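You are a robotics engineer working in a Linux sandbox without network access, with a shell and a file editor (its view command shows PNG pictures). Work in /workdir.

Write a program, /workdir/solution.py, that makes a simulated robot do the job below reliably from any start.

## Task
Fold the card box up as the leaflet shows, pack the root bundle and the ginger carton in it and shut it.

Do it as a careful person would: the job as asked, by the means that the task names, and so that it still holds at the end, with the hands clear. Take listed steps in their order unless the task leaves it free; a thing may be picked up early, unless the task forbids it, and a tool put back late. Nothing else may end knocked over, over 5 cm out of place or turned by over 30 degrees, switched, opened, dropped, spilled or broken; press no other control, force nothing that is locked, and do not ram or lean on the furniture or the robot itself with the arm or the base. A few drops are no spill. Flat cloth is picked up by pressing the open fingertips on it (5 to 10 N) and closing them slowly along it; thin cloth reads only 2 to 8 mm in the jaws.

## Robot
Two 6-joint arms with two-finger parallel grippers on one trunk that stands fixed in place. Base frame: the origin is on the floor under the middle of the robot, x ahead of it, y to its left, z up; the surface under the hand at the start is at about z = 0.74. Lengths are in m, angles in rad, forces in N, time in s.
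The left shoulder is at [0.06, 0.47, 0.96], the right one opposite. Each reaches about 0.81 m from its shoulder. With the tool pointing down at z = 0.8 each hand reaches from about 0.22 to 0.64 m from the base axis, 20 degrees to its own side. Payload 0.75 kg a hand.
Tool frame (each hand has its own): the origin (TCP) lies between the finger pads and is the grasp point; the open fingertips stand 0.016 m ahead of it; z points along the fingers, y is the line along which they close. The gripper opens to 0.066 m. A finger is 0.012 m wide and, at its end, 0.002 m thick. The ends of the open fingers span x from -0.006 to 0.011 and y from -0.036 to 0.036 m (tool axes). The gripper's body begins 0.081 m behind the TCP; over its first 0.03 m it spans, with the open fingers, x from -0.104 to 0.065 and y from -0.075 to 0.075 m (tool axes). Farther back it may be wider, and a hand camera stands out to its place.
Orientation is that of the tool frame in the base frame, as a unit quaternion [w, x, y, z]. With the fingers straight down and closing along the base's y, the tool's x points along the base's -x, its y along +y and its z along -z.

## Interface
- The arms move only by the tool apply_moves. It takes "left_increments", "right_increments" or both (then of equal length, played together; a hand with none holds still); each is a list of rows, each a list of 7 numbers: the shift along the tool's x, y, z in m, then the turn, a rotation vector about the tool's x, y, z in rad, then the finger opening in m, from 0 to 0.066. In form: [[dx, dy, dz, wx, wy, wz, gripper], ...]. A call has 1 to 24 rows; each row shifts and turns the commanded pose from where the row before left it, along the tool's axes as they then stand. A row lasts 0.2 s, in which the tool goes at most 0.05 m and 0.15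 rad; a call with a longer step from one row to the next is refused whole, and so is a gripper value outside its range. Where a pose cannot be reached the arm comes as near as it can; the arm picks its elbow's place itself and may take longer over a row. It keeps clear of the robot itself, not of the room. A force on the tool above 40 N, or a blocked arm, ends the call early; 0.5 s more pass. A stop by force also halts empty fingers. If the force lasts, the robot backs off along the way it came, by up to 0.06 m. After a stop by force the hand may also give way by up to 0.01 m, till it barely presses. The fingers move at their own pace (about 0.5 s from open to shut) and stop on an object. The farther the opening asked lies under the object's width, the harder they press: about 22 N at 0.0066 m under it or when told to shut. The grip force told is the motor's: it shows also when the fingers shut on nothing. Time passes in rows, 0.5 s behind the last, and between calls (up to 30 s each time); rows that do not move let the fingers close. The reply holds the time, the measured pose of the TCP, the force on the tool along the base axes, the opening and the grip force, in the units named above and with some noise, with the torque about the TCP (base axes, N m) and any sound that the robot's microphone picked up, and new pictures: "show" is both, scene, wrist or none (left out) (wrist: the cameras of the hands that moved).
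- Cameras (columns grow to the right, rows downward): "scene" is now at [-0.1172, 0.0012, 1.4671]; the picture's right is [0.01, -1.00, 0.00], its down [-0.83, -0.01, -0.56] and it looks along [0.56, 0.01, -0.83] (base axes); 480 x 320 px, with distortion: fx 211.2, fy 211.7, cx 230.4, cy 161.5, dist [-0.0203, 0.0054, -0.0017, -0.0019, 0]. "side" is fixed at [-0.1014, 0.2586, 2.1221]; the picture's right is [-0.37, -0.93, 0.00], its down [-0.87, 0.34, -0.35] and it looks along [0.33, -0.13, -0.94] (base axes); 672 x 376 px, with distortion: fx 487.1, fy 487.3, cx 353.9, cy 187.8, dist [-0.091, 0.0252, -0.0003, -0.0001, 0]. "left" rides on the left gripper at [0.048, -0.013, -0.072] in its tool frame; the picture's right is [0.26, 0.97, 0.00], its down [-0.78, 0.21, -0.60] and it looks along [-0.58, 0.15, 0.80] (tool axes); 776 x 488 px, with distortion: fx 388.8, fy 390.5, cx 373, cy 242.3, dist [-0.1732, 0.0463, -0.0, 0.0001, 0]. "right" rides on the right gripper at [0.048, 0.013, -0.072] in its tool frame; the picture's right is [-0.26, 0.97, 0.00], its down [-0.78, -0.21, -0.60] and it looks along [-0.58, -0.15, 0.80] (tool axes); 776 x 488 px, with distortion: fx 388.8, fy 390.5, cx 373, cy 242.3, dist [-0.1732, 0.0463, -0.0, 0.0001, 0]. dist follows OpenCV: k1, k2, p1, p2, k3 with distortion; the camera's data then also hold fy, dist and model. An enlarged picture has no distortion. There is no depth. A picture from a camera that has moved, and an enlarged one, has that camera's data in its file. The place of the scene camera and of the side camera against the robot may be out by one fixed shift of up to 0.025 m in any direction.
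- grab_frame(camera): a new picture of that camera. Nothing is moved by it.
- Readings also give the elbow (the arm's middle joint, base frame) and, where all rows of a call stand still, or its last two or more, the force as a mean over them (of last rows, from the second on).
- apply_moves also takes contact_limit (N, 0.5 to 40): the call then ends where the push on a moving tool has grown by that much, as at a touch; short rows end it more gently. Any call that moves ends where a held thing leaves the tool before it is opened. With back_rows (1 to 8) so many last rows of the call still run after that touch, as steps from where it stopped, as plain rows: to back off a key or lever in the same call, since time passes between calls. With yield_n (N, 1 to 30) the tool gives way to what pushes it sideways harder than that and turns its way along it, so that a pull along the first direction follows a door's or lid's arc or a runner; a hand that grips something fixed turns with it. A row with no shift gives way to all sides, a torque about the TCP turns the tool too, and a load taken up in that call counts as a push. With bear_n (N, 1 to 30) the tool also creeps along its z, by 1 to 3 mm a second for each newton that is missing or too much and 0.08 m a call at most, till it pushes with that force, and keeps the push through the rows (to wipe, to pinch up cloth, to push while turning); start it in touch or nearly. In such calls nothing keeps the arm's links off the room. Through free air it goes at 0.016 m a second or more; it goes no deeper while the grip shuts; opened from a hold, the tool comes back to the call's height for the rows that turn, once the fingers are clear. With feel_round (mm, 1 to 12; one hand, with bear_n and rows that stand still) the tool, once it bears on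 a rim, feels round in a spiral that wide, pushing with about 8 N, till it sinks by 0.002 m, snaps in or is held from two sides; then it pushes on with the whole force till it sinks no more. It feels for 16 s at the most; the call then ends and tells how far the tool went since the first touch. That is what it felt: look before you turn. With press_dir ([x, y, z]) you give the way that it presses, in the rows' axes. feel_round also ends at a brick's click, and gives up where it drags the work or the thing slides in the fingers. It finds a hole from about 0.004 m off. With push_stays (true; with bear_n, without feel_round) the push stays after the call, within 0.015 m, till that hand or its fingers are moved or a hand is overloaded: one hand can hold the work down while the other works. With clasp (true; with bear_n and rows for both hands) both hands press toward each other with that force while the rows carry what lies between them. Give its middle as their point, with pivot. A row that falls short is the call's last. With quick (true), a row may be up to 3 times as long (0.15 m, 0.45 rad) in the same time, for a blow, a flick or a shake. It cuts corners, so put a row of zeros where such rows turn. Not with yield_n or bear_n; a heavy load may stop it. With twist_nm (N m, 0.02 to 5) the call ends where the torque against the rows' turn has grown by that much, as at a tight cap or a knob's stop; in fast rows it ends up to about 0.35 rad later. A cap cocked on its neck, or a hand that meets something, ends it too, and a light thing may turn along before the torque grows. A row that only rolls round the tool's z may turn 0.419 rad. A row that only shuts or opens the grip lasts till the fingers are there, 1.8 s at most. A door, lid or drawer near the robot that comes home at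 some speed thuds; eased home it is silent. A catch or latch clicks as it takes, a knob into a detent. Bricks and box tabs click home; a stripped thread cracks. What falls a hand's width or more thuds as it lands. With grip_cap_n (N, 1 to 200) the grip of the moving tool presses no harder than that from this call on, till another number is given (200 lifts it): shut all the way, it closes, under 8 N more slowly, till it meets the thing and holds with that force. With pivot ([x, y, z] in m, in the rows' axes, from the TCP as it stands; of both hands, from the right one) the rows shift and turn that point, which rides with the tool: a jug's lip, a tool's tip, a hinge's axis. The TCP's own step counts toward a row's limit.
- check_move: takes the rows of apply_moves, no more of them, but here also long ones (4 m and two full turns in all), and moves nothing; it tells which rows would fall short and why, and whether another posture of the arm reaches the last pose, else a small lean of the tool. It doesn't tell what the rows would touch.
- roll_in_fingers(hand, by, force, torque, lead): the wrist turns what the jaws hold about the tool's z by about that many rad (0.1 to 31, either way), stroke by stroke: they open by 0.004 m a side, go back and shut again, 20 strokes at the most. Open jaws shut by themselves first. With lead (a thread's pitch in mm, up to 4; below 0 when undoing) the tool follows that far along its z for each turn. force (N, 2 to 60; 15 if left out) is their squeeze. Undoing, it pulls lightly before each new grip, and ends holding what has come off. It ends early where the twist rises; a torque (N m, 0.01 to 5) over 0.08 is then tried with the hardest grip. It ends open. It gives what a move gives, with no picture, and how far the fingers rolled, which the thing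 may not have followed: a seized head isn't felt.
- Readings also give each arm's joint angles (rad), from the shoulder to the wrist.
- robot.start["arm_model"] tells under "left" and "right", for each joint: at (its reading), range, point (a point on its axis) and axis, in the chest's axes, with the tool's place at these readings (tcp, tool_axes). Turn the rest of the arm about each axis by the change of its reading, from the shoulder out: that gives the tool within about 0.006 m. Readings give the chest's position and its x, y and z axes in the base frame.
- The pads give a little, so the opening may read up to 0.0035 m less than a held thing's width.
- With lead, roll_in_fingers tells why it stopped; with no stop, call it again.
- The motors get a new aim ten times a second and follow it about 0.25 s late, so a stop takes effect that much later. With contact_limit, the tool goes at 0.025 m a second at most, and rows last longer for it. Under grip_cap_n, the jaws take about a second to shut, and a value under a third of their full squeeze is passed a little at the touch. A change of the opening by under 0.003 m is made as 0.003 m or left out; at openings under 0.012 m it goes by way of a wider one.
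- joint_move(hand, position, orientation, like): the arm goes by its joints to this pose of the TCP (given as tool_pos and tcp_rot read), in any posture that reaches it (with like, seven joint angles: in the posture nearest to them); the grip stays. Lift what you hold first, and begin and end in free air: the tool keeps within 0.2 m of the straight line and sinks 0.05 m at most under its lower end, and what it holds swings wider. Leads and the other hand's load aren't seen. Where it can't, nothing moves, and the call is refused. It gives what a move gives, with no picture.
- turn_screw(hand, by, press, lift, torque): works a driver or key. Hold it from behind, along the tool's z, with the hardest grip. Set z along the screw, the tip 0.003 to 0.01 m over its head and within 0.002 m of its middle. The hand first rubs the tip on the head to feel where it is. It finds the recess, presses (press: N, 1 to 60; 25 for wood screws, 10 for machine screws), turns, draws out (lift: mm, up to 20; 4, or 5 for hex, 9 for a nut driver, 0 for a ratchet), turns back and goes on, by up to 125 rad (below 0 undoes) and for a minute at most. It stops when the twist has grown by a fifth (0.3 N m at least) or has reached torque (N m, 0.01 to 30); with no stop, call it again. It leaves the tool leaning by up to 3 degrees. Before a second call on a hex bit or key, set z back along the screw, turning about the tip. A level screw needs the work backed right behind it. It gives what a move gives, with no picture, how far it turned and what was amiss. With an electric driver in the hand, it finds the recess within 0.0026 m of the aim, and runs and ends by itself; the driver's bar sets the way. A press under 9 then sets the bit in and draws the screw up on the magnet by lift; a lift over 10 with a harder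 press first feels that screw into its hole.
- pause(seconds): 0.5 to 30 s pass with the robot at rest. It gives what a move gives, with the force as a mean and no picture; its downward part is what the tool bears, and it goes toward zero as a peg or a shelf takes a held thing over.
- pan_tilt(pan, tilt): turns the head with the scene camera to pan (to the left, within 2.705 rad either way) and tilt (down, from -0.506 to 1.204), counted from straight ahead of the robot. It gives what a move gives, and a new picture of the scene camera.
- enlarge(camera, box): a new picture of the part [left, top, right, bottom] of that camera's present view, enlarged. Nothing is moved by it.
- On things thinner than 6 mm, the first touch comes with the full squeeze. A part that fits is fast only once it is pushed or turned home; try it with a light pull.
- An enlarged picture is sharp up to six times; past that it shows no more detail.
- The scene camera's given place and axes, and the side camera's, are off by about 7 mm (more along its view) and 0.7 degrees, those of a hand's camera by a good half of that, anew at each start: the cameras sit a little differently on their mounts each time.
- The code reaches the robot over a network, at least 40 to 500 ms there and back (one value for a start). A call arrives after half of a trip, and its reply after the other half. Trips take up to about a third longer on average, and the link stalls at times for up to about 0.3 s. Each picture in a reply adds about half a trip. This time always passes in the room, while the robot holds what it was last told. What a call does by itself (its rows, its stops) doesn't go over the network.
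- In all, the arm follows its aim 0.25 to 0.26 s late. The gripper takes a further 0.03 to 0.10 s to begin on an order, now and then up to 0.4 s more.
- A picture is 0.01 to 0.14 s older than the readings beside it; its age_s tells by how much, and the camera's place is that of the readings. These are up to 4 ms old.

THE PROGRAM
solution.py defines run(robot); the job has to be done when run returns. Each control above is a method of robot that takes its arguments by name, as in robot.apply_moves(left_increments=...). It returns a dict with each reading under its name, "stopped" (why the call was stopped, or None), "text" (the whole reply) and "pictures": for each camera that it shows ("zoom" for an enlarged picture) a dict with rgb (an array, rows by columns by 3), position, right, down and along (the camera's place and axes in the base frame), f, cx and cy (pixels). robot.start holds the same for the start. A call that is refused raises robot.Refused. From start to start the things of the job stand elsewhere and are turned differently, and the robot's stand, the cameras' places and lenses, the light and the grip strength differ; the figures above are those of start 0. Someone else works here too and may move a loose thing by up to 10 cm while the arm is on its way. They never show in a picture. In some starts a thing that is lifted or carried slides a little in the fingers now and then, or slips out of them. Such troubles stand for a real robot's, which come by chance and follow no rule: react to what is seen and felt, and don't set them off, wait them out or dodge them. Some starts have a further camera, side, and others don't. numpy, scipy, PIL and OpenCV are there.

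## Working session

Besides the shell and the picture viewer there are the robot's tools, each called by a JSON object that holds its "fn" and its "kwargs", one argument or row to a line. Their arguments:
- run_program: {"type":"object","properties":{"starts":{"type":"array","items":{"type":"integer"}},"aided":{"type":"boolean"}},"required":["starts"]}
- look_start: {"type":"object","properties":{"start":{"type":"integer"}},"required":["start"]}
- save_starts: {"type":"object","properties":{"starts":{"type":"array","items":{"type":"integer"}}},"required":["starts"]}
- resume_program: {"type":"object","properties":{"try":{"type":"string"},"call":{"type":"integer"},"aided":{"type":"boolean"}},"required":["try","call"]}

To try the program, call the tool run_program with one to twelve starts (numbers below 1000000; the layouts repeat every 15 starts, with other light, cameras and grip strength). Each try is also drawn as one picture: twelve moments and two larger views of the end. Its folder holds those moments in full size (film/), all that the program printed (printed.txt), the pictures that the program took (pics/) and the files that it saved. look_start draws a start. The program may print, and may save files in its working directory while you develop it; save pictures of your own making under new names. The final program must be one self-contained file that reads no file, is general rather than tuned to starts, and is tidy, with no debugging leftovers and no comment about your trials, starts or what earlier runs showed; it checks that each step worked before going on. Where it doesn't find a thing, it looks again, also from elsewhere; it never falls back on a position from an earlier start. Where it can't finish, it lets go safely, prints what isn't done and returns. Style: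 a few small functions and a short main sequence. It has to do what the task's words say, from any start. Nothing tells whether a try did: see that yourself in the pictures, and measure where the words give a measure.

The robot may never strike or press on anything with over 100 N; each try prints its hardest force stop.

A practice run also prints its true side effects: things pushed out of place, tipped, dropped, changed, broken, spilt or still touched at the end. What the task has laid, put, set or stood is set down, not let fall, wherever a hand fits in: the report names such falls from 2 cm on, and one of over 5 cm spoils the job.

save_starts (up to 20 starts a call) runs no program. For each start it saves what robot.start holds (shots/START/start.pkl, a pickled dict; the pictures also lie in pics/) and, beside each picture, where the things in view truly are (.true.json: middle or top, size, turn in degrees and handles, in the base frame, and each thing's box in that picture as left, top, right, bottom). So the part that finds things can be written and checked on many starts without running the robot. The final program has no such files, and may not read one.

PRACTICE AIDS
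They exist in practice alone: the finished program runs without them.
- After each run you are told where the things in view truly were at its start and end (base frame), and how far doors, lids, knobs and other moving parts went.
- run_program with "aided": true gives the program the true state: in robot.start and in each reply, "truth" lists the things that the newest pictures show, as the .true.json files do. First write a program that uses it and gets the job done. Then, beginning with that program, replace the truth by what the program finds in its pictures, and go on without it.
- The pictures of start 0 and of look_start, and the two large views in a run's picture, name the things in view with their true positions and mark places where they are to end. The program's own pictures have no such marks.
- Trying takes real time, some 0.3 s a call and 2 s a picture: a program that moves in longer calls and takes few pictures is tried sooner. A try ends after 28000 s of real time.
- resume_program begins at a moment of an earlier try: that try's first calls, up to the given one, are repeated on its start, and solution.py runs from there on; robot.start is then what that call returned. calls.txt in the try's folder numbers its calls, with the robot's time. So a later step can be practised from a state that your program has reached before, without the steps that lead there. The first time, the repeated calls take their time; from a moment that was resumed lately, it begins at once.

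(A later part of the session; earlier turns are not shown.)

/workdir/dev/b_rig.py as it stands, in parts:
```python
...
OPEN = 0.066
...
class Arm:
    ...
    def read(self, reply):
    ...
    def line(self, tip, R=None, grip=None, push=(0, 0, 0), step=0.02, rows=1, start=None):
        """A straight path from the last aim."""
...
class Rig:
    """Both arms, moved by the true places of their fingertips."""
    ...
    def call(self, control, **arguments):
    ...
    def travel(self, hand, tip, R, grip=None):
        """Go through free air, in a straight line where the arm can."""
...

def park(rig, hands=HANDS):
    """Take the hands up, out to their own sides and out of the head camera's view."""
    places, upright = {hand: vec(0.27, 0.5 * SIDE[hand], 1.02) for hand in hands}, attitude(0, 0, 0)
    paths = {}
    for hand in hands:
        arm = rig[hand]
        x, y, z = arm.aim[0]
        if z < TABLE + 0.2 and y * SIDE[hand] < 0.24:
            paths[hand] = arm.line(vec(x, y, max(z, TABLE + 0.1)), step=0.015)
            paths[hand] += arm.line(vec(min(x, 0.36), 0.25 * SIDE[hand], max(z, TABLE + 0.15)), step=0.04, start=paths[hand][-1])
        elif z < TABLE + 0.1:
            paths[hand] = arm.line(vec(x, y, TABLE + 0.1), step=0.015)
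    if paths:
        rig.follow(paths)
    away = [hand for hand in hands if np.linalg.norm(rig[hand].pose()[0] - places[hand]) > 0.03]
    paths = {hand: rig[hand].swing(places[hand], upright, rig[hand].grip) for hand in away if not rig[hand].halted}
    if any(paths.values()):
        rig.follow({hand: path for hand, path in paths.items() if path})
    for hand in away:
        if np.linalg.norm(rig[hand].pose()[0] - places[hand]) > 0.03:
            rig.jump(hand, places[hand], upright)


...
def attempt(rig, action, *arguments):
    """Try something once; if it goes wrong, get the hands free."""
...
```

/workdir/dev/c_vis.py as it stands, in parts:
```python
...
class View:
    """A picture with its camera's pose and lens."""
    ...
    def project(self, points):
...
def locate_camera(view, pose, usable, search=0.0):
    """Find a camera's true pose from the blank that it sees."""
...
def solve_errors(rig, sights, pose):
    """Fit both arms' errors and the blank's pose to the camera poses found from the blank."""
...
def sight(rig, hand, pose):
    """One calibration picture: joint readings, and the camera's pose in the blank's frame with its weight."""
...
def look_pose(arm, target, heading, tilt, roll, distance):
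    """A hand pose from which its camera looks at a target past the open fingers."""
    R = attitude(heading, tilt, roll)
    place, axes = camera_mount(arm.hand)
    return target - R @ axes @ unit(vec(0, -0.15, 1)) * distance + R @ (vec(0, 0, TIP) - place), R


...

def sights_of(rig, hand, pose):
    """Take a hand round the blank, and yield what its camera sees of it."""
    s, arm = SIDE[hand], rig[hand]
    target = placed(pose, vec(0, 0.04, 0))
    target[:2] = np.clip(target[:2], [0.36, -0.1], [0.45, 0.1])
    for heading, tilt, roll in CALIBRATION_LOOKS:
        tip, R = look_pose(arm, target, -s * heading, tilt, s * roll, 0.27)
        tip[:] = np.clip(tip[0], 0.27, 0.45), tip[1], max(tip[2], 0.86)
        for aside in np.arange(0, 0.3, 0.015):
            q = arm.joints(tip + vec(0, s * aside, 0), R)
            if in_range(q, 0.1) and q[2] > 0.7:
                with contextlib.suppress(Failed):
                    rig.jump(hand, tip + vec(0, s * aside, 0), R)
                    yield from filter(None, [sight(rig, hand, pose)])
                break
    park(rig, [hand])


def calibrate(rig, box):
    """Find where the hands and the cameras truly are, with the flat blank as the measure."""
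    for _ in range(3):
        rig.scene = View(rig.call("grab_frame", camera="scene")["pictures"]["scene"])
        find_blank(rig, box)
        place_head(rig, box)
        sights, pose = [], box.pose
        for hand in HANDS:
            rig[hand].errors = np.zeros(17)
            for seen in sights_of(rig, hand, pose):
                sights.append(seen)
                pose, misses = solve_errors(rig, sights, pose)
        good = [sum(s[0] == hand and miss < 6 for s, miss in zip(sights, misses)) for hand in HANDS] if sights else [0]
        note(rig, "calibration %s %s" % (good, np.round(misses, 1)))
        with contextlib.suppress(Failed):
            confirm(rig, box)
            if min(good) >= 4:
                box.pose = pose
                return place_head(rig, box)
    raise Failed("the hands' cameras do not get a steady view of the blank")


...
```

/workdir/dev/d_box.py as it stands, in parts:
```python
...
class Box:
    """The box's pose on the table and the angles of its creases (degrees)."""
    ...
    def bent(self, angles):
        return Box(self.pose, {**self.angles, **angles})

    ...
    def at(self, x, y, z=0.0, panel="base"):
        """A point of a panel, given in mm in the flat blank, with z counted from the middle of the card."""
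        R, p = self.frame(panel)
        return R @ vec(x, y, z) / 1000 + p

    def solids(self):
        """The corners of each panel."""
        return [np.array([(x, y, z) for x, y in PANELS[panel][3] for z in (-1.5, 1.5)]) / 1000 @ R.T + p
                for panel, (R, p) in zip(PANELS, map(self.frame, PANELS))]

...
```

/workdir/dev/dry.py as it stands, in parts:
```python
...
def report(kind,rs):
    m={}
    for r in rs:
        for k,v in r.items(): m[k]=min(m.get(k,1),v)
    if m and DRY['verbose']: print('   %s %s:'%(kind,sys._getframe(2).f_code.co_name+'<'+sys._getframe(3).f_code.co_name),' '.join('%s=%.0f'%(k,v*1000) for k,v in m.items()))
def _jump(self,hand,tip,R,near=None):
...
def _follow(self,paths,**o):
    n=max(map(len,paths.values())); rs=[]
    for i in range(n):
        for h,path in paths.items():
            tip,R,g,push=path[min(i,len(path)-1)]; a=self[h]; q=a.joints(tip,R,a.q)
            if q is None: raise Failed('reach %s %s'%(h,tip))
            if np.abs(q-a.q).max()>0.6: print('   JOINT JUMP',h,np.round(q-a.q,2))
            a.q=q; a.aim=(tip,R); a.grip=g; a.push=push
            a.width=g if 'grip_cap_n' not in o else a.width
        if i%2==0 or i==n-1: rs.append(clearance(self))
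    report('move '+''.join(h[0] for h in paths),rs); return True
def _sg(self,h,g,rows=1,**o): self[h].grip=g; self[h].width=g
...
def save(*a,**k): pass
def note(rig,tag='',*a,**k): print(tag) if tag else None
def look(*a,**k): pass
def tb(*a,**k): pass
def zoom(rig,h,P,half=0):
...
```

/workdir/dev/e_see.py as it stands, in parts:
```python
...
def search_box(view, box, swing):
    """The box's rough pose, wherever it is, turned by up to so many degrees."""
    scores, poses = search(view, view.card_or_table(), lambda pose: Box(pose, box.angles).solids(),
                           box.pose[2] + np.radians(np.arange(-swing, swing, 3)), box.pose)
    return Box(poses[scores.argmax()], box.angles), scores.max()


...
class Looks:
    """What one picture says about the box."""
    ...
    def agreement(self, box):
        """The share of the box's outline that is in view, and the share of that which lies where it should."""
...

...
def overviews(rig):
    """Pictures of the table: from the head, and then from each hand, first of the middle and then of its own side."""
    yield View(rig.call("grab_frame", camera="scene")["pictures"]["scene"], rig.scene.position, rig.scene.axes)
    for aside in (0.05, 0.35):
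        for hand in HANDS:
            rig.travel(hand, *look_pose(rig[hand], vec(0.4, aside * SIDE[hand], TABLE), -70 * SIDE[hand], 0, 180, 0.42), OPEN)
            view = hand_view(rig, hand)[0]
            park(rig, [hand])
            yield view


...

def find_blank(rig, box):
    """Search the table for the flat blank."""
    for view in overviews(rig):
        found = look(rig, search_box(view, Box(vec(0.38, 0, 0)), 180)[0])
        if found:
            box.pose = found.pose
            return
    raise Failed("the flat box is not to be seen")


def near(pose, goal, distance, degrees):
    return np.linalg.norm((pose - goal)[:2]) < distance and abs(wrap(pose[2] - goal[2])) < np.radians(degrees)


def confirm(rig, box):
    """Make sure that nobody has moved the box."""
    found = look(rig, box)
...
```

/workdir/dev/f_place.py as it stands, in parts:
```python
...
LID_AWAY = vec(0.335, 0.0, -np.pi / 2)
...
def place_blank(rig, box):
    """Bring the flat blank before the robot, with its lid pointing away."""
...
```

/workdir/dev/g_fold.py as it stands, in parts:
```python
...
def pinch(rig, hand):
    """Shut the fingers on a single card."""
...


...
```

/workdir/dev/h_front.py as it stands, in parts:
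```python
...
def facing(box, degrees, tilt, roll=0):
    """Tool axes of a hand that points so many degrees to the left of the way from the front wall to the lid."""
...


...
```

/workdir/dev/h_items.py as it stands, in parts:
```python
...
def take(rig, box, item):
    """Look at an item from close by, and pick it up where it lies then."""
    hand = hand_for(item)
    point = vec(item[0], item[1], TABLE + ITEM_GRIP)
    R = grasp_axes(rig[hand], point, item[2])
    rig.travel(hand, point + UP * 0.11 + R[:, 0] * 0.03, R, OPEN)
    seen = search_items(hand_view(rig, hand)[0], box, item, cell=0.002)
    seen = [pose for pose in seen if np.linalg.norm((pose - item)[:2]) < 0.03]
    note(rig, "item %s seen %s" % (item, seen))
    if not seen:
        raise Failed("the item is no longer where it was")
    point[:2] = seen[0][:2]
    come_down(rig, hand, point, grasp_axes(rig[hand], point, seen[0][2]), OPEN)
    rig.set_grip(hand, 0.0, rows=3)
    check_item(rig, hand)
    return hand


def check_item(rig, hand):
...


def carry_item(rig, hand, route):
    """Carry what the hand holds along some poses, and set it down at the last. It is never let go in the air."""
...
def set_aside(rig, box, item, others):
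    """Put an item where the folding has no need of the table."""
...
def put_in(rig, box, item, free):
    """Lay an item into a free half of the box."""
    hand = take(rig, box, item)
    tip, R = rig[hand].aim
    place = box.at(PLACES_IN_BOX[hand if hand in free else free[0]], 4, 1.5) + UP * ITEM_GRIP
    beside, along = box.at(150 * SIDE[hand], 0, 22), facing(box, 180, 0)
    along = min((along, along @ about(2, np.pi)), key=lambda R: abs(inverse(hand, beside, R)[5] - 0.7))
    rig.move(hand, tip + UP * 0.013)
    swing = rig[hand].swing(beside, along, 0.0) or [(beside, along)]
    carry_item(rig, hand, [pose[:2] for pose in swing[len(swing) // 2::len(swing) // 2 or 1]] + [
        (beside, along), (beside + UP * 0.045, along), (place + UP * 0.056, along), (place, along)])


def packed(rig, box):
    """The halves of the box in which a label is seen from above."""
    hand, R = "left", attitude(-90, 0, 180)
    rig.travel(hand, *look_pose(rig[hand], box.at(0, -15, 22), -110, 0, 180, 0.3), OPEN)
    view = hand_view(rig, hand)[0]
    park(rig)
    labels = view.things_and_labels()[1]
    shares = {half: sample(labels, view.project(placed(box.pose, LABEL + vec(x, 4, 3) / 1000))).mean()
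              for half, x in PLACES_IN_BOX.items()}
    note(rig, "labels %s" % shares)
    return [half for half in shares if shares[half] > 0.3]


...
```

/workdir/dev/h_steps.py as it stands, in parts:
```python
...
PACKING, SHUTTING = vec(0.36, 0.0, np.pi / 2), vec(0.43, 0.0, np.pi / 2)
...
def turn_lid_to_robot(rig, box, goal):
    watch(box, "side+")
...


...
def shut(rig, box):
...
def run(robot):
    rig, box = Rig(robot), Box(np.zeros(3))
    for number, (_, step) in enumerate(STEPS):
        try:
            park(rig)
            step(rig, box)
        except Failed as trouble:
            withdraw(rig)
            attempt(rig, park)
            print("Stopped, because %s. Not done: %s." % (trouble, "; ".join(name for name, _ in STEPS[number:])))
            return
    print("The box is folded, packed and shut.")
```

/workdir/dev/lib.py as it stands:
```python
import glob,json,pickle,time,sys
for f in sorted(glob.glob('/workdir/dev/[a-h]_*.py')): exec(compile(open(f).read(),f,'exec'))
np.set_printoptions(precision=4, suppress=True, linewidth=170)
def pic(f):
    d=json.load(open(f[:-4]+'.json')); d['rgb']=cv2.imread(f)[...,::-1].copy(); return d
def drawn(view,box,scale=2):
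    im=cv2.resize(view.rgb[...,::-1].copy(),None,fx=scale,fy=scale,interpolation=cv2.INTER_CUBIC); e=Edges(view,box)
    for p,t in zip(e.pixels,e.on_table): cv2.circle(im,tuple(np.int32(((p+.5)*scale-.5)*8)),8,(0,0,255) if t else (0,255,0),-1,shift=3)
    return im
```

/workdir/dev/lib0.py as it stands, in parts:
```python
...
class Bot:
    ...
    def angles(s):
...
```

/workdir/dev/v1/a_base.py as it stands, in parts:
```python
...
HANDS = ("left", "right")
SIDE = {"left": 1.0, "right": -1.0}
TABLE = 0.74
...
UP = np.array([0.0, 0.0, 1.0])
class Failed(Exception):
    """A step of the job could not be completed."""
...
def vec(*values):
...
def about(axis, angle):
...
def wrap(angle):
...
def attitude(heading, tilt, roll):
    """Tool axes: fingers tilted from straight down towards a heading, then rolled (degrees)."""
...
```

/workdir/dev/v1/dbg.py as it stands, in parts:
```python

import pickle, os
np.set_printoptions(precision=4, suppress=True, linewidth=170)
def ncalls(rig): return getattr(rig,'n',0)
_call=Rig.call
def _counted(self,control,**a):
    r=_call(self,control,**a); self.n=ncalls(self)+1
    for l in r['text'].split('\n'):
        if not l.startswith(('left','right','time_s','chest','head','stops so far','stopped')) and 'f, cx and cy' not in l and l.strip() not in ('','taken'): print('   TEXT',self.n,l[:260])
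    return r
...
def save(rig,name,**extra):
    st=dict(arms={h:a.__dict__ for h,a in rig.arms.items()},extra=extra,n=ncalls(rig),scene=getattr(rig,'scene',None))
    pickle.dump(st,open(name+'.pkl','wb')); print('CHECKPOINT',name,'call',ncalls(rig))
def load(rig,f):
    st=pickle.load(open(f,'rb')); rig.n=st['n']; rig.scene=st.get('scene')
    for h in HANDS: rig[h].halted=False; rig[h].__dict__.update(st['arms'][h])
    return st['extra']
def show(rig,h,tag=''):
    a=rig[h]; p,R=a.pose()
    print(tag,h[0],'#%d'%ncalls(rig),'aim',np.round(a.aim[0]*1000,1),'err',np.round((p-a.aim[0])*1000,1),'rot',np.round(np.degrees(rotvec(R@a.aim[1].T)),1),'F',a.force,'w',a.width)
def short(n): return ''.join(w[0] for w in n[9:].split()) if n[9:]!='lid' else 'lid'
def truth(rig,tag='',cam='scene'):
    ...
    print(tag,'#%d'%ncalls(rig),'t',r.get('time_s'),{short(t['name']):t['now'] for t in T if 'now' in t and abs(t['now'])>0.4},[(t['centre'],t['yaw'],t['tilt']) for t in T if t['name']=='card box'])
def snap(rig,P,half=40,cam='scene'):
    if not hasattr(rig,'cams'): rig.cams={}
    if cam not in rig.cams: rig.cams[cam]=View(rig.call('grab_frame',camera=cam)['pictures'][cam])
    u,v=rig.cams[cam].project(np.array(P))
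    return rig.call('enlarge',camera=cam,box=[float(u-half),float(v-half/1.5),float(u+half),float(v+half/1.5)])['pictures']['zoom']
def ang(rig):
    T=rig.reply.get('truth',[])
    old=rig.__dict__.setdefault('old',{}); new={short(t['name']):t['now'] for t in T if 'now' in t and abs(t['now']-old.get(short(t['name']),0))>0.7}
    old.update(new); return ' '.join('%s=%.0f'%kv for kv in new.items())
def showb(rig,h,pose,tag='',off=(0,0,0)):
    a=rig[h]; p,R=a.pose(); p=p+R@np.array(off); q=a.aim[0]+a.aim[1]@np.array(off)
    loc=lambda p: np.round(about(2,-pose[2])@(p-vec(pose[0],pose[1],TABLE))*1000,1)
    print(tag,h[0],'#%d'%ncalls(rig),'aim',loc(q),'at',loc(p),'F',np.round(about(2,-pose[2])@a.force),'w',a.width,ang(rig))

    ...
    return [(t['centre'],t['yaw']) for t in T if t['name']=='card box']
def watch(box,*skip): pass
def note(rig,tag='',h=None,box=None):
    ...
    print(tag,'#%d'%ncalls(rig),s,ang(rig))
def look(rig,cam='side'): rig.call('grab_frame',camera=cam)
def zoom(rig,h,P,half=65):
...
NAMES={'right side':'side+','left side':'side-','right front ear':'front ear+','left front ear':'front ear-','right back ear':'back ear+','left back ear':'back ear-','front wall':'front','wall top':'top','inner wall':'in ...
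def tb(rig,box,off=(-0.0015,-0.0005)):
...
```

```bash
cd /workdir/dev; python3 - <<'E'
s=open('h_items.py').read()
i=s.index("    beside, along = box.at(150"); j=s.index("def packed")
s=s[:i]+'''    beside, along = box.at(150 * SIDE[hand], 0, 22), facing(box, 180, 0)
    carry_item(rig, hand, [(tip + UP * 0.013, R), (beside, along), (beside + UP * 0.045, along),
                           (place + UP * 0.056, along), (place, along)])


'''+s[j:]
s=s.replace('''    hand, R = "left", attitude(-90, 0, 180)
    rig.travel(hand, *look_pose(rig[hand], box.at(0, -15, 22), -110, 0, 180, 0.3), OPEN)
    view = hand_view(rig, hand)[0]
''','''    rig.travel("left", *look_pose(rig["left"], box.at(0, -15, 22), -90, 0, 0, 0.3), OPEN)
    view = hand_view(rig, "left")[0]
''').replace("R[:, 0] * 0.03","R[:, 0] * 0.04")
open('h_items.py','w').write(s)

s=open('e_see.py').read()
s=s.replace("-70 * SIDE[hand], 0, 180, 0.42)","-70 * SIDE[hand], 0, 0, 0.42)")
i=s.index("def find_blank"); j=s.index("def near(")
s=s[:i]+'''def find_blank(rig, box):
    """Search the table for the flat blank, and find how the head camera stands to it."""
    rig.scene = given = View(rig.call("grab_frame", camera="scene")["pictures"]["scene"])
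    for view in overviews(rig):
        box.pose = search_box(view, Box(vec(0.38, 0, 0)), 180)[0].pose
        close = zoom_on(rig, np.concatenate(box.solids()), 0.05)
        close = locate_camera(close, box.pose, np.ones(close.rgb.shape[:2], np.float32), search=0.03)[0]
        seen, right = Looks(close).agreement(box)
        note(rig, "blank %s %.2f %.2f" % (box.pose, seen, right))
        if seen > 0.3 and right > 0.6:
            rig.scene = View(given.picture, close.position, close.axes)
            return
    raise Failed("the flat box is not to be seen")


'''+s[j:]
open('e_see.py','w').write(s)

s=open('c_vis.py').read()
i=s.index('def calibrate(')
s=s[:i]+'''def calibrate(rig, box):
    """Find where the hands and the cameras truly are, with the flat blank as the measure."""
    for _ in range(3):
        find_blank(rig, box)
        sights, misses, pose = [], [], box.pose
        for hand in HANDS:
            rig[hand].errors = np.zeros(17)
            for seen in sights_of(rig, hand, pose):
                sights.append(seen)
                pose, misses = solve_errors(rig, sights, pose)
        good = min(sum(seen[0] == hand and miss < 6 for seen, miss in zip(sights, misses)) for hand in HANDS)
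        note(rig, "calibration %s %s" % (good, np.round(misses, 1)))
        if good >= 4 and attempt(rig, confirm, box):
            R = about(2, pose[2] - box.pose[2])
            position = R @ (rig.scene.position - vec(*box.pose[:2], 0)) + vec(*pose[:2], 0)
            rig.scene, box.pose = View(rig.scene.picture, position, R @ rig.scene.axes), pose
            return
    raise Failed("the hands' cameras do not get a steady view of the blank")
'''
# the generator must see the newest pose
s=s.replace('''def sights_of(rig, hand, pose):
    """Take a hand round the blank, and yield what its camera sees of it."""''','''def tour(rig, hand, pose):
    """Take a hand round the blank, and stop at each place from which its camera is to look."""''')
s=s.replace("                    yield from filter(None, [sight(rig, hand, pose)])\n","                    yield\n")
s=s.replace('''            for seen in sights_of(rig, hand, pose):
                sights.append(seen)
                pose, misses = solve_errors(rig, sights, pose)
''','''            for _ in tour(rig, hand, pose):
                seen = sight(rig, hand, pose)
                if seen:
                    sights.append(seen)
                    pose, misses = solve_errors(rig, sights, pose)
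''')
open('c_vis.py','w').write(s)

s=open('b_rig.py').read()
s=s.replace('''def park(rig, hands=HANDS):
    """Take the hands up, out to their own sides and out of the head camera's view."""
''','''def park(rig, hands=HANDS):
    """Take the hands out of the head camera's view."""
    if not any(attempt(rig, go_aside, hands) for _ in range(3)):
        raise Failed("the hands cannot get clear")


def go_aside(rig, hands):
    """Go up, out to the side and then to the resting place."""
''')
open('b_rig.py','w').write(s)
s=open('h_steps.py').read()
s=s.replace("            attempt(rig, park)\n","            attempt(rig, go_aside, HANDS)\n")
open('h_steps.py','w').write(s)

s=open('dbg.py').read()
s=s[:s.index('def look(rig,cam')]+s[s.index('NAMES='):s.index('def tb(')]
i=s.index('def show(rig'); j=s.index('def short('); s=s[:i]+s[j:]
i=s.index('def showb'); j=s.index('def watch'); s=s[:i]+s[j:]
i=s.index('def snap'); j=s.index('def ang(')
s=s[:i]+'def snap(rig,P,m=0.12): zoom_on(rig,np.array([P]),m)\n'+s[j:]
s=s.replace("    r=_call(self,control,**a); self.n=ncalls(self)+1\n","""    self.n=ncalls(self)+1; r=_call(self,control,**a)
    for t in r.get('truth',[]):
        tr=self.__dict__.setdefault('tr',dict(angles={}))
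        if t['name']=='card box': tr['pose']=vec(*t['centre'][:2],np.radians(t['yaw']))
        if t['name'][9:] in NAMES: tr['angles'][NAMES[t['name'][9:]]]=t['now']
    if r.get('stopped'): print('   STOPPED',self.n,r['stopped'][:150])
""")
s=s.replace("scene=getattr(rig,'scene',None))","scene=rig.scene and (rig.scene.picture,rig.scene.position,rig.scene.axes),misc={k:getattr(rig,k) for k in ('clicks','tr','off') if hasattr(rig,k)})")
s=s.replace("rig.scene=st.get('scene')","rig.scene=st['scene'] and View(*st['scene']); rig.__dict__.update(st['misc'])")
s+='''
HELP=True
_look=look; _zoom=zoom_on
def zoom_on(rig,*a):
    rig.last=_zoom(rig,*a); return rig.last
def look(rig,box,hoped=None):
    f=_look(rig,box,hoped); tr=getattr(rig,'tr',{}); v=rig.last; who=sys._getframe(1).f_code.co_name
    pickle.dump(dict(view=(v.picture,v.position,v.axes),pose=box.pose,angles=box.angles,hoped=hoped,tr=tr,who=who,off=getattr(rig,'off',0)),open('look%03d.pk'%ncalls(rig),'wb'))
    if 'pose' not in tr or 'truth' not in rig.reply:
        print('LOOK #%d'%ncalls(rig),who,f and (f.pose.round(3),{k:round(f.angles[k]) for k in hoped or {}})); return f
    if not hasattr(rig,'off'): return f
    t=Box(tr['pose']+rig.off,{**box.angles,**{k:tr['angles'].get(k,(hoped or {})[k]) for k in hoped or {}}})
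    ok=bool(f) and near(f.pose,t.pose,0.004,1.6) and all(abs(f.angles[k]-t.angles[k])<6 for k in hoped or {})
    if hoped or not ok: print('LOOK #%d'%ncalls(rig),who,'ok' if ok else 'BAD',t.pose.round(3),f and np.r_[(f.pose-t.pose)[:2]*1000,np.degrees(wrap(f.pose[2]-t.pose[2]))].round(1),' '.join('%s=%.0f(%s)'%(k,t.angles[k],f and round(f.angles[k])) for k in hoped or {}))
    return f if ok or not HELP else t
def wrapped(step):
    def go(rig,box):
        step(rig,box)
        if step is calibrate and hasattr(rig,'tr'):
            rig.off=np.r_[(box.pose-rig.tr['pose'])[:2],0]; print('OFF',rig.off*1000,np.degrees(wrap(box.pose[2]-rig.tr['pose'][2])))
        save(rig,step.__name__,pose=box.pose,angles=box.angles); print('  t',rig.reply.get('time_s'))
    return go
STEPS=[(n,wrapped(s)) for n,s in STEPS]; ORDER='calibrate clear_table place_blank sides_up ears_in front_wall wings_and_flap back_wall pack shut'.split()
def resumed(robot,folder,name,last='shut'):
    rig=Rig(robot); d=load(rig,'/workdir/runs/%s/%s.pkl'%(folder,name)); box=Box(d['pose'],d['angles'])
    for n,s in STEPS[ORDER.index(name)+1:ORDER.index(last)+1]: park(rig); s(rig,box)
'''
s=s.replace("import pickle, os","import pickle, os, sys")
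open('dbg.py','w').write(s)

s=open('dry.py').read()
s=s.replace("def look(*a,**k): pass\n","def look(rig,box,hoped=None): return box.bent(hoped or {})\ndef pinch(rig,h): rig[h].width=0.002; rig[h].grip=0\ndef check_item(rig,h): rig[h].width=0.048\n")
s=s.replace("a.width=g if 'grip_cap_n' not in o else a.width","a.width=max(g,0.002) if 'grip_cap_n' not in o else a.width")
s=s.replace("    report('move '+''.join","    report('move '+''.join").replace("sys._getframe(2).f_code.co_name+'<'+sys._getframe(3).f_code.co_name","'<'.join(sys._getframe(i).f_code.co_name for i in (2,3,4))")
s=s.replace("print(tag) if tag else None","None")
open('dry.py','w').write(s)
E
cat > d1.py <<'E'
def run(robot):
    rig=Rig(robot); box=Box(vec(0.40,0,np.radians(-164))); park(rig)
    place_blank(rig,box); box.pose=LID_AWAY.copy()
    for st in (sides_up,ears_in,front_wall,wings_and_flap,back_wall):
        print('==',st.__name__); st(rig,box)
    print('== pack'); turn_lid_to_robot(rig,box,PACKING); park(rig)
    global hand_view, search_items
    hand_view=lambda *a:(0,0); search_items=lambda v,b,it,**k:[it]
    for it in (vec(0.34,0.49,1.2),vec(0.34,-0.49,2.2)): put_in(rig,box,it,list(HANDS)); park(rig)
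    rig.travel("left", *look_pose(rig["left"], box.at(0, -15, 22), -90, 0, 0, 0.3), OPEN); park(rig)
    print('== shut'); shut(rig,box)
    print('== over')
    for aside in (0.05, 0.35):
        for hand in HANDS:
            rig.travel(hand, *look_pose(rig[hand], vec(0.4, aside * SIDE[hand], TABLE), -70 * SIDE[hand], 0, 0, 0.42), OPEN); park(rig)
    watch(None)
    for it in (vec(0.49,0.33,0.9),vec(0.59,-0.37,1.0),vec(0.4,0.12,2.9),vec(0.55,-0.1,1.9)): print(it); set_aside(rig,box,it,[]); park(rig)
E
python3 dry.py d1 2>&1 | cut -c1-190
```

```text
   move l _follow<travel<come_down: lbrk-leaf=9
== sides_up
   move r _follow<fold<side_up: Lrail-Rf+1=4 Lf-1-Rf+1=15
   move r _follow<fold<side_up: Lf-1-Rf+1=18 Lrail-Rf+1=5
   move l _follow<fold<side_up: Lf-1-Rrail=4
   move l _follow<fold<side_up: Lf-1-Rrail=5
== ears_in
   move r _follow<fold_ear<ear_in: Lbrk-Rbrk=17
   move r _follow<fold_ear<ear_in: Lbrk-Rbrk=17
   move lr _follow<go_aside<attempt: Lbrk-Rbrk=16
   move l _follow<fold_ear<ear_in: Lbrk-Rbrk=17
   move l _follow<fold_ear<ear_in: Lbrk-Rbrk=17
   move lr _follow<go_aside<attempt: Lbrk-Rbrk=16
   move l _follow<travel<come_down: lbrk-leaf=-8
   move lr _follow<go_aside<attempt: lbrk-leaf=-14
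== front_wall
   move l _follow<move<roll_over: lf+1-front ear+=1 lf+1-front ear-=1
   move l _follow<move<roll_over: lf+1-front ear+=1 lf+1-front ear-=1
   move l _follow<move<roll_over: lf+1-front ear+=1 lf+1-front ear-=1
   move l _follow<move<roll_over: lf+1-front ear+=1 lf+1-front ear-=1
   move l _follow<move<press_on: lf+1-top=1
   move l _follow<move<press_on: lf+1-top=2 lf+1-front ear+=2
   move l _follow<travel<come_down: lbrk-leaf=8
   move l _follow<move<come_down: lbrk-leaf=8
   move l _follow<move<press_on: lbrk-leaf=8 lf+1-top=2 lf+1-front ear-=2
   move l _follow<move<go_up: lbrk-leaf=8
   move l _follow<go_aside<attempt: lbrk-leaf=8
== wings_and_flap
   move l _follow<carry<bring: lf+1-side-=-1 lf-1-side-=-1
   move r _follow<fold<wing_up: Lrail-Rf+1=11
   move r _follow<fold<wing_up: Lrail-Rf+1=13
   move l _follow<fold<wing_up: Lf-1-Rrail=11
   move l _follow<fold<wing_up: Lf-1-Rrail=13
   move l _follow<travel<come_down: lbrk-leaf=2
   move l _follow<carry<bring: lf-1-back ear+=0
   move r _follow<fold<flap_up: Lrail-Rf+1=19
== back_wall
   move l _follow<carry<bring: lf+1-back ear+=-0 lf-1-back ear+=-0
   move r _follow<move<under_lifted: rf-1-flap=-1
   move l _follow<carry<let_go: rf-1-flap=-1
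   move l _follow<move<go_up: rf-1-flap=-1
   move l _follow<travel<come_down: rf-1-flap=-1
   move l _follow<move<come_down: rf-1-flap=-1
   move l _follow<move<press_on: rf-1-flap=-1
   move r _follow<raise_back<back_up: rf-1-flap=-1
== pack
== shut
   move l _follow<carry<bring: lf+1-front ear+=-0 lf-1-front=-1 lf-1-top=-1 lf-1-inner=-0 lf-1-front ear+=-1 lf+1-front=-0
   move l _follow<go_aside<attempt: lbrk-leaf=0
   jump l _jump<tuck_wings<wings_in: lq5sing=11
   jump r _jump<tuck_wings<wings_in: rq5sing=11
   jump l _jump<go_aside<attempt: lq5sing=1
   jump r _jump<go_aside<attempt: rq5sing=1
== over
[0.49 0.33 0.9 ]
   move l _follow<travel<take: lbrk-leaf=-38 lf-1-leaf=-20 lrail-leaf=-18 lbody-leaf=9
   move l _follow<travel<come_down: lf-1-leaf=-45 lrail-leaf=-42 lbrk-leaf=-63 lbody-leaf=-16
   move l _follow<move<come_down: lf-1-leaf=-45 lrail-leaf=-42 lbrk-leaf=-63 lbody-leaf=-16 lfore-leaf=-5
   move l _follow<move<carry_item: lf-1-leaf=-20 lrail-leaf=-42 lbrk-leaf=-63 lbody-leaf=-16 lfore-leaf=-4
   move l _follow<move<carry_item: lf-1-leaf=-7 lrail-leaf=-30 lbrk-leaf=-47 lbody-leaf=-2 lfore-leaf=9
[ 0.59 -0.37  1.  ]
[0.4  0.12 2.9 ]
[ 0.55 -0.1   1.9 ]
Traceback (most recent call last):
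  File "/workdir/dev/dry.py", line 91, in <module>
    exec(open('/workdir/dev/%s.py'%sys.argv[1]).read()); run(Rb())
                                                         ~~~^^^^^^
  File "<string>", line 17, in run
  File "/workdir/dev/h_items.py", line 91, in set_aside
    carry_item(rig, hand, [(tip + lift, R), (spot + lift, about(2, swing) @ R), (spot, about(2, swing) @ R)])
    ~~~~~~~~~~^^^^^^^^^^^^^^^^^^^^^^^^^^^^^^^^^^^^^^^^^^^^^^^^^^^^^^^^^^^^^^^^^^^^^^^^^^^^^^^^^^^^^^^^^^^^^^^
  File "/workdir/dev/h_items.py", line 66, in carry_item
    rig.move(hand, tip, R, step=0.02)
    ~~~~~~~~^^^^^^^^^^^^^^^^^^^^^^^^^
  File "/workdir/dev/b_rig.py", line 167, in move
    self.follow({hand: self[hand].line(np.array(tip, float), R, **how)})
    ~~~~~~~~~~~^^^^^^^^^^^^^^^^^^^^^^^^^^^^^^^^^^^^^^^^^^^^^^^^^^^^^^^^^
  File "/workdir/dev/dry.py", line 67, in _follow
    if q is None: raise Failed('reach %s %s'%(h,tip))
                  ^^^^^^^^^^^^^^^^^^^^^^^^^^^^^^^^^^^
Failed: reach right [ 0.34  -0.49   0.763]
```

```bash
cd /workdir/dev; cat > /tmp/t.py <<'E'
exec(open('/workdir/dev/lib.py').read())
im=np.full((4*300,4*400,3),255,np.uint8)
for i in range(15):
    v=View(pic('/workdir/shots/%d/pics/000_scene.png'%i)); T={t['name']:t for t in json.load(open('/workdir/shots/%d/pics/000_scene.true.json'%i))['things']}
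    t=T['card box']; tb=Box(vec(*t['centre'][:2],np.radians(t['yaw'])))
    v=locate_camera(v,tb.pose,np.ones(v.rgb.shape[:2],np.float32),search=0.03)[0]
    xs,ys=np.arange(0.9,0.15,-0.0025),np.arange(0.7,-0.3,-0.0025)
    g=np.stack(np.broadcast_arrays(xs[:,None],ys[None],TABLE),-1); px=v.project(g).astype(np.float32)
    top=cv2.remap(v.rgb[...,::-1].copy(),px[...,0].copy(),px[...,1].copy(),cv2.INTER_LINEAR)[:300,:400]
    for x in (0.5,0.6): cv2.line(top,(0,int((0.9-x)/.0025)),(400,int((0.9-x)/.0025)),(0,0,255))
    for y in (0,0.2,0.4): cv2.line(top,(int((0.7-y)/.0025),0),(int((0.7-y)/.0025),300),(0,0,255))
    im[i//4*300:i//4*300+300,i%4*400:i%4*400+400]=top
cv2.imwrite('/tmp/a.png',im)
E
python3 /tmp/t.py
```

```text
(no output)
```

View /tmp/a.png

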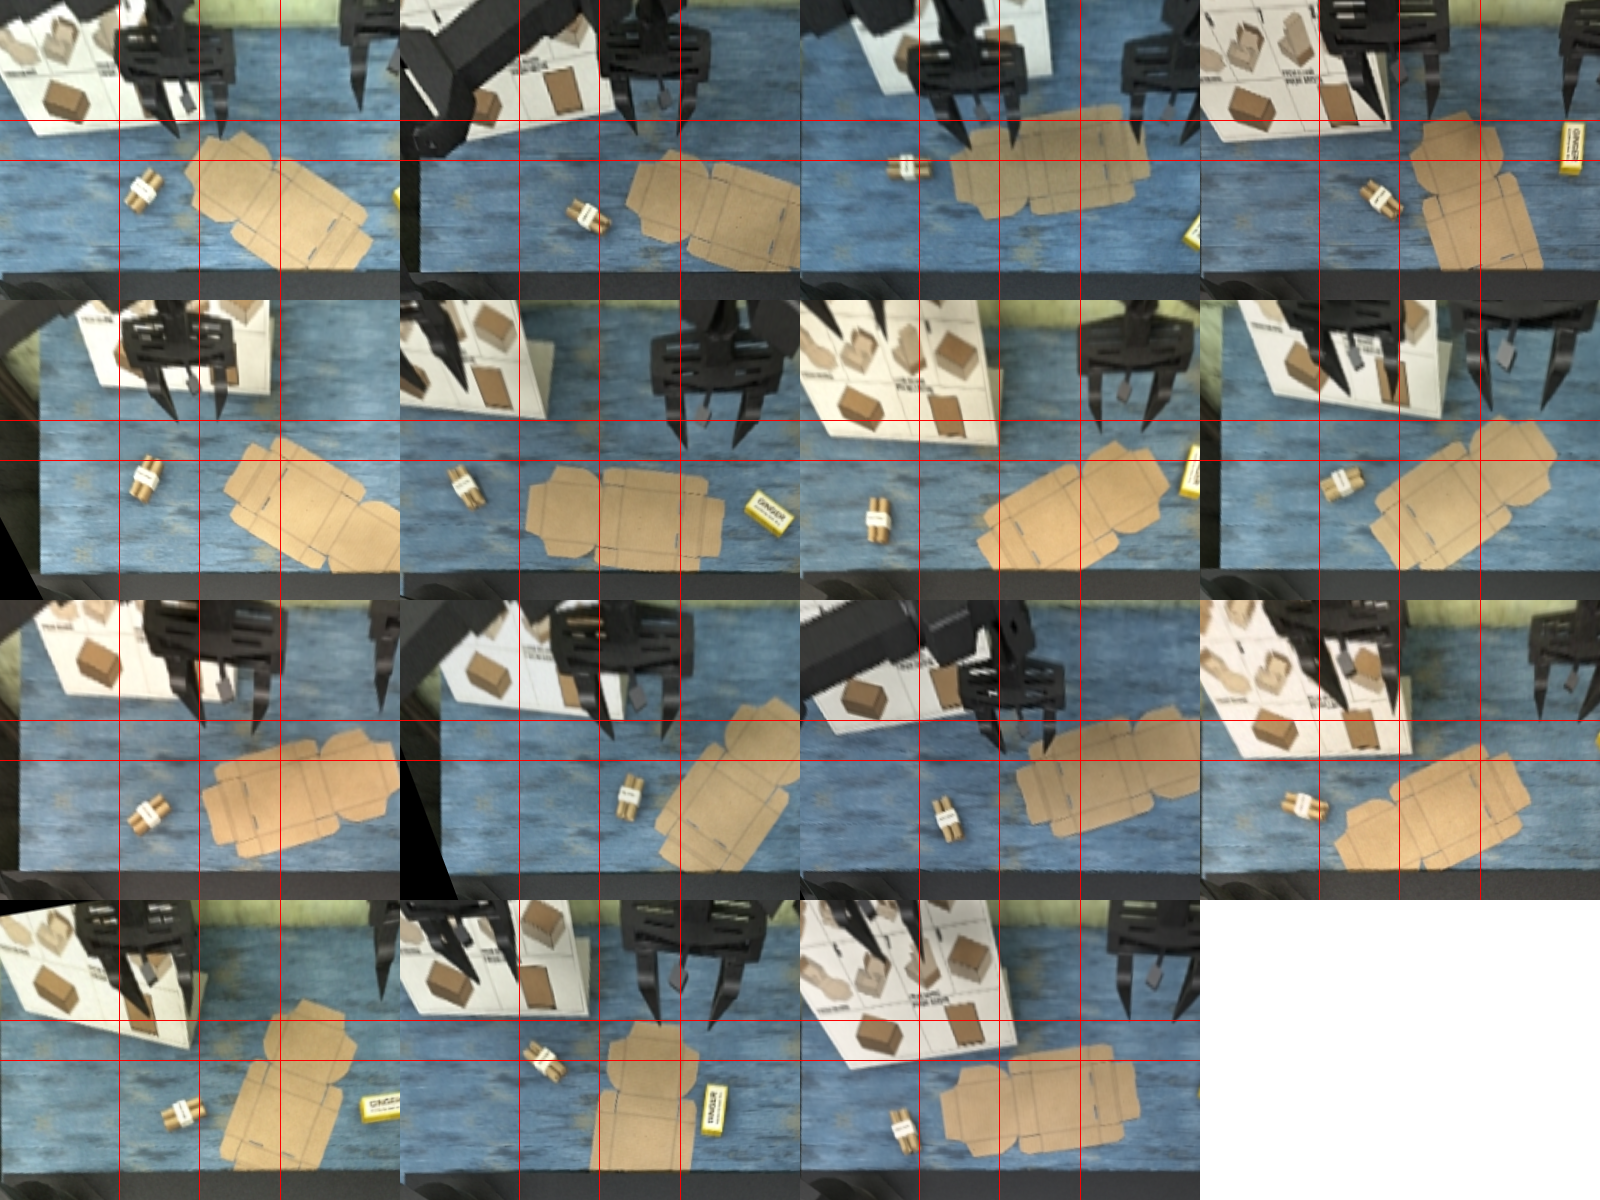

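```bash
cd /workdir; ls; ls dev; wc -l dev/*.py; cat dev/b.sh dev/p.sh
```

```text
__pycache__
dev
pics
runs
shots
solution.py
start0
a_base.py
b.sh
b_rig.py
c_vis.py
d1.py
d_box.py
dbg.py
dry.py
e1.py
e10.py
e11.py
e12.py
e13.py
e14.py
e15.py
e16.py
e17.py
e18.py
e19.py
e2.py
e20.py
e21.py
e22.py
e23.py
e24.py
e25.py
e25d.py
e3.py
e4.py
e5.py
e6.py
e7.py
e8.py
e9.py
e_see.py
f_place.py
g_fold.py
geom.py
h_front.py
h_items.py
h_lid.py
h_steps.py
kfit.py
lib.py
lib0.py
mask_left.png
mask_right.png
mk.sh
mont.py
off.py
old_f_place.txt
old_g_fold.txt
opt.py
p.sh
pnp.py
pnp14.pkl
poses.json
rect.py
t1.py
t2.py
t3.py
t4.py
v1
vis0.py
   116 dev/a_base.py
   251 dev/b_rig.py
   263 dev/c_vis.py
    17 dev/d1.py
    71 dev/d_box.py
    67 dev/dbg.py
    91 dev/dry.py
    32 dev/e1.py
    13 dev/e10.py
    30 dev/e11.py
    30 dev/e12.py
    18 dev/e13.py
    11 dev/e14.py
    13 dev/e15.py
    21 dev/e16.py
    38 dev/e17.py
    35 dev/e18.py
    17 dev/e19.py
    18 dev/e2.py
    20 dev/e20.py
     9 dev/e21.py
    29 dev/e22.py
    31 dev/e23.py
    71 dev/e24.py
    19 dev/e25.py
    12 dev/e25d.py
    33 dev/e3.py
     8 dev/e4.py
    34 dev/e5.py
    17 dev/e6.py
    22 dev/e7.py
    15 dev/e8.py
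     8 dev/e9.py
   245 dev/e_see.py
    75 dev/f_place.py
   137 dev/g_fold.py
    36 dev/geom.py
   115 dev/h_front.py
   144 dev/h_items.py
    63 dev/h_lid.py
   179 dev/h_steps.py
    35 dev/kfit.py
     9 dev/lib.py
    98 dev/lib0.py
    13 dev/mont.py
    13 dev/off.py
    36 dev/opt.py
    21 dev/pnp.py
    23 dev/rect.py
     9 dev/t1.py
    12 dev/t2.py
    36 dev/t3.py
    12 dev/t4.py
    60 dev/vis0.py
  2851 total
#!/bin/bash
cd /workdir; cat dev/[a-h]_*.py dev/dbg.py dev/$1.py > solution.py; python3 -m py_compile solution.py
#!/bin/bash
cat $(ls -d /workdir/runs/* | tail -1)/printed.txt
```

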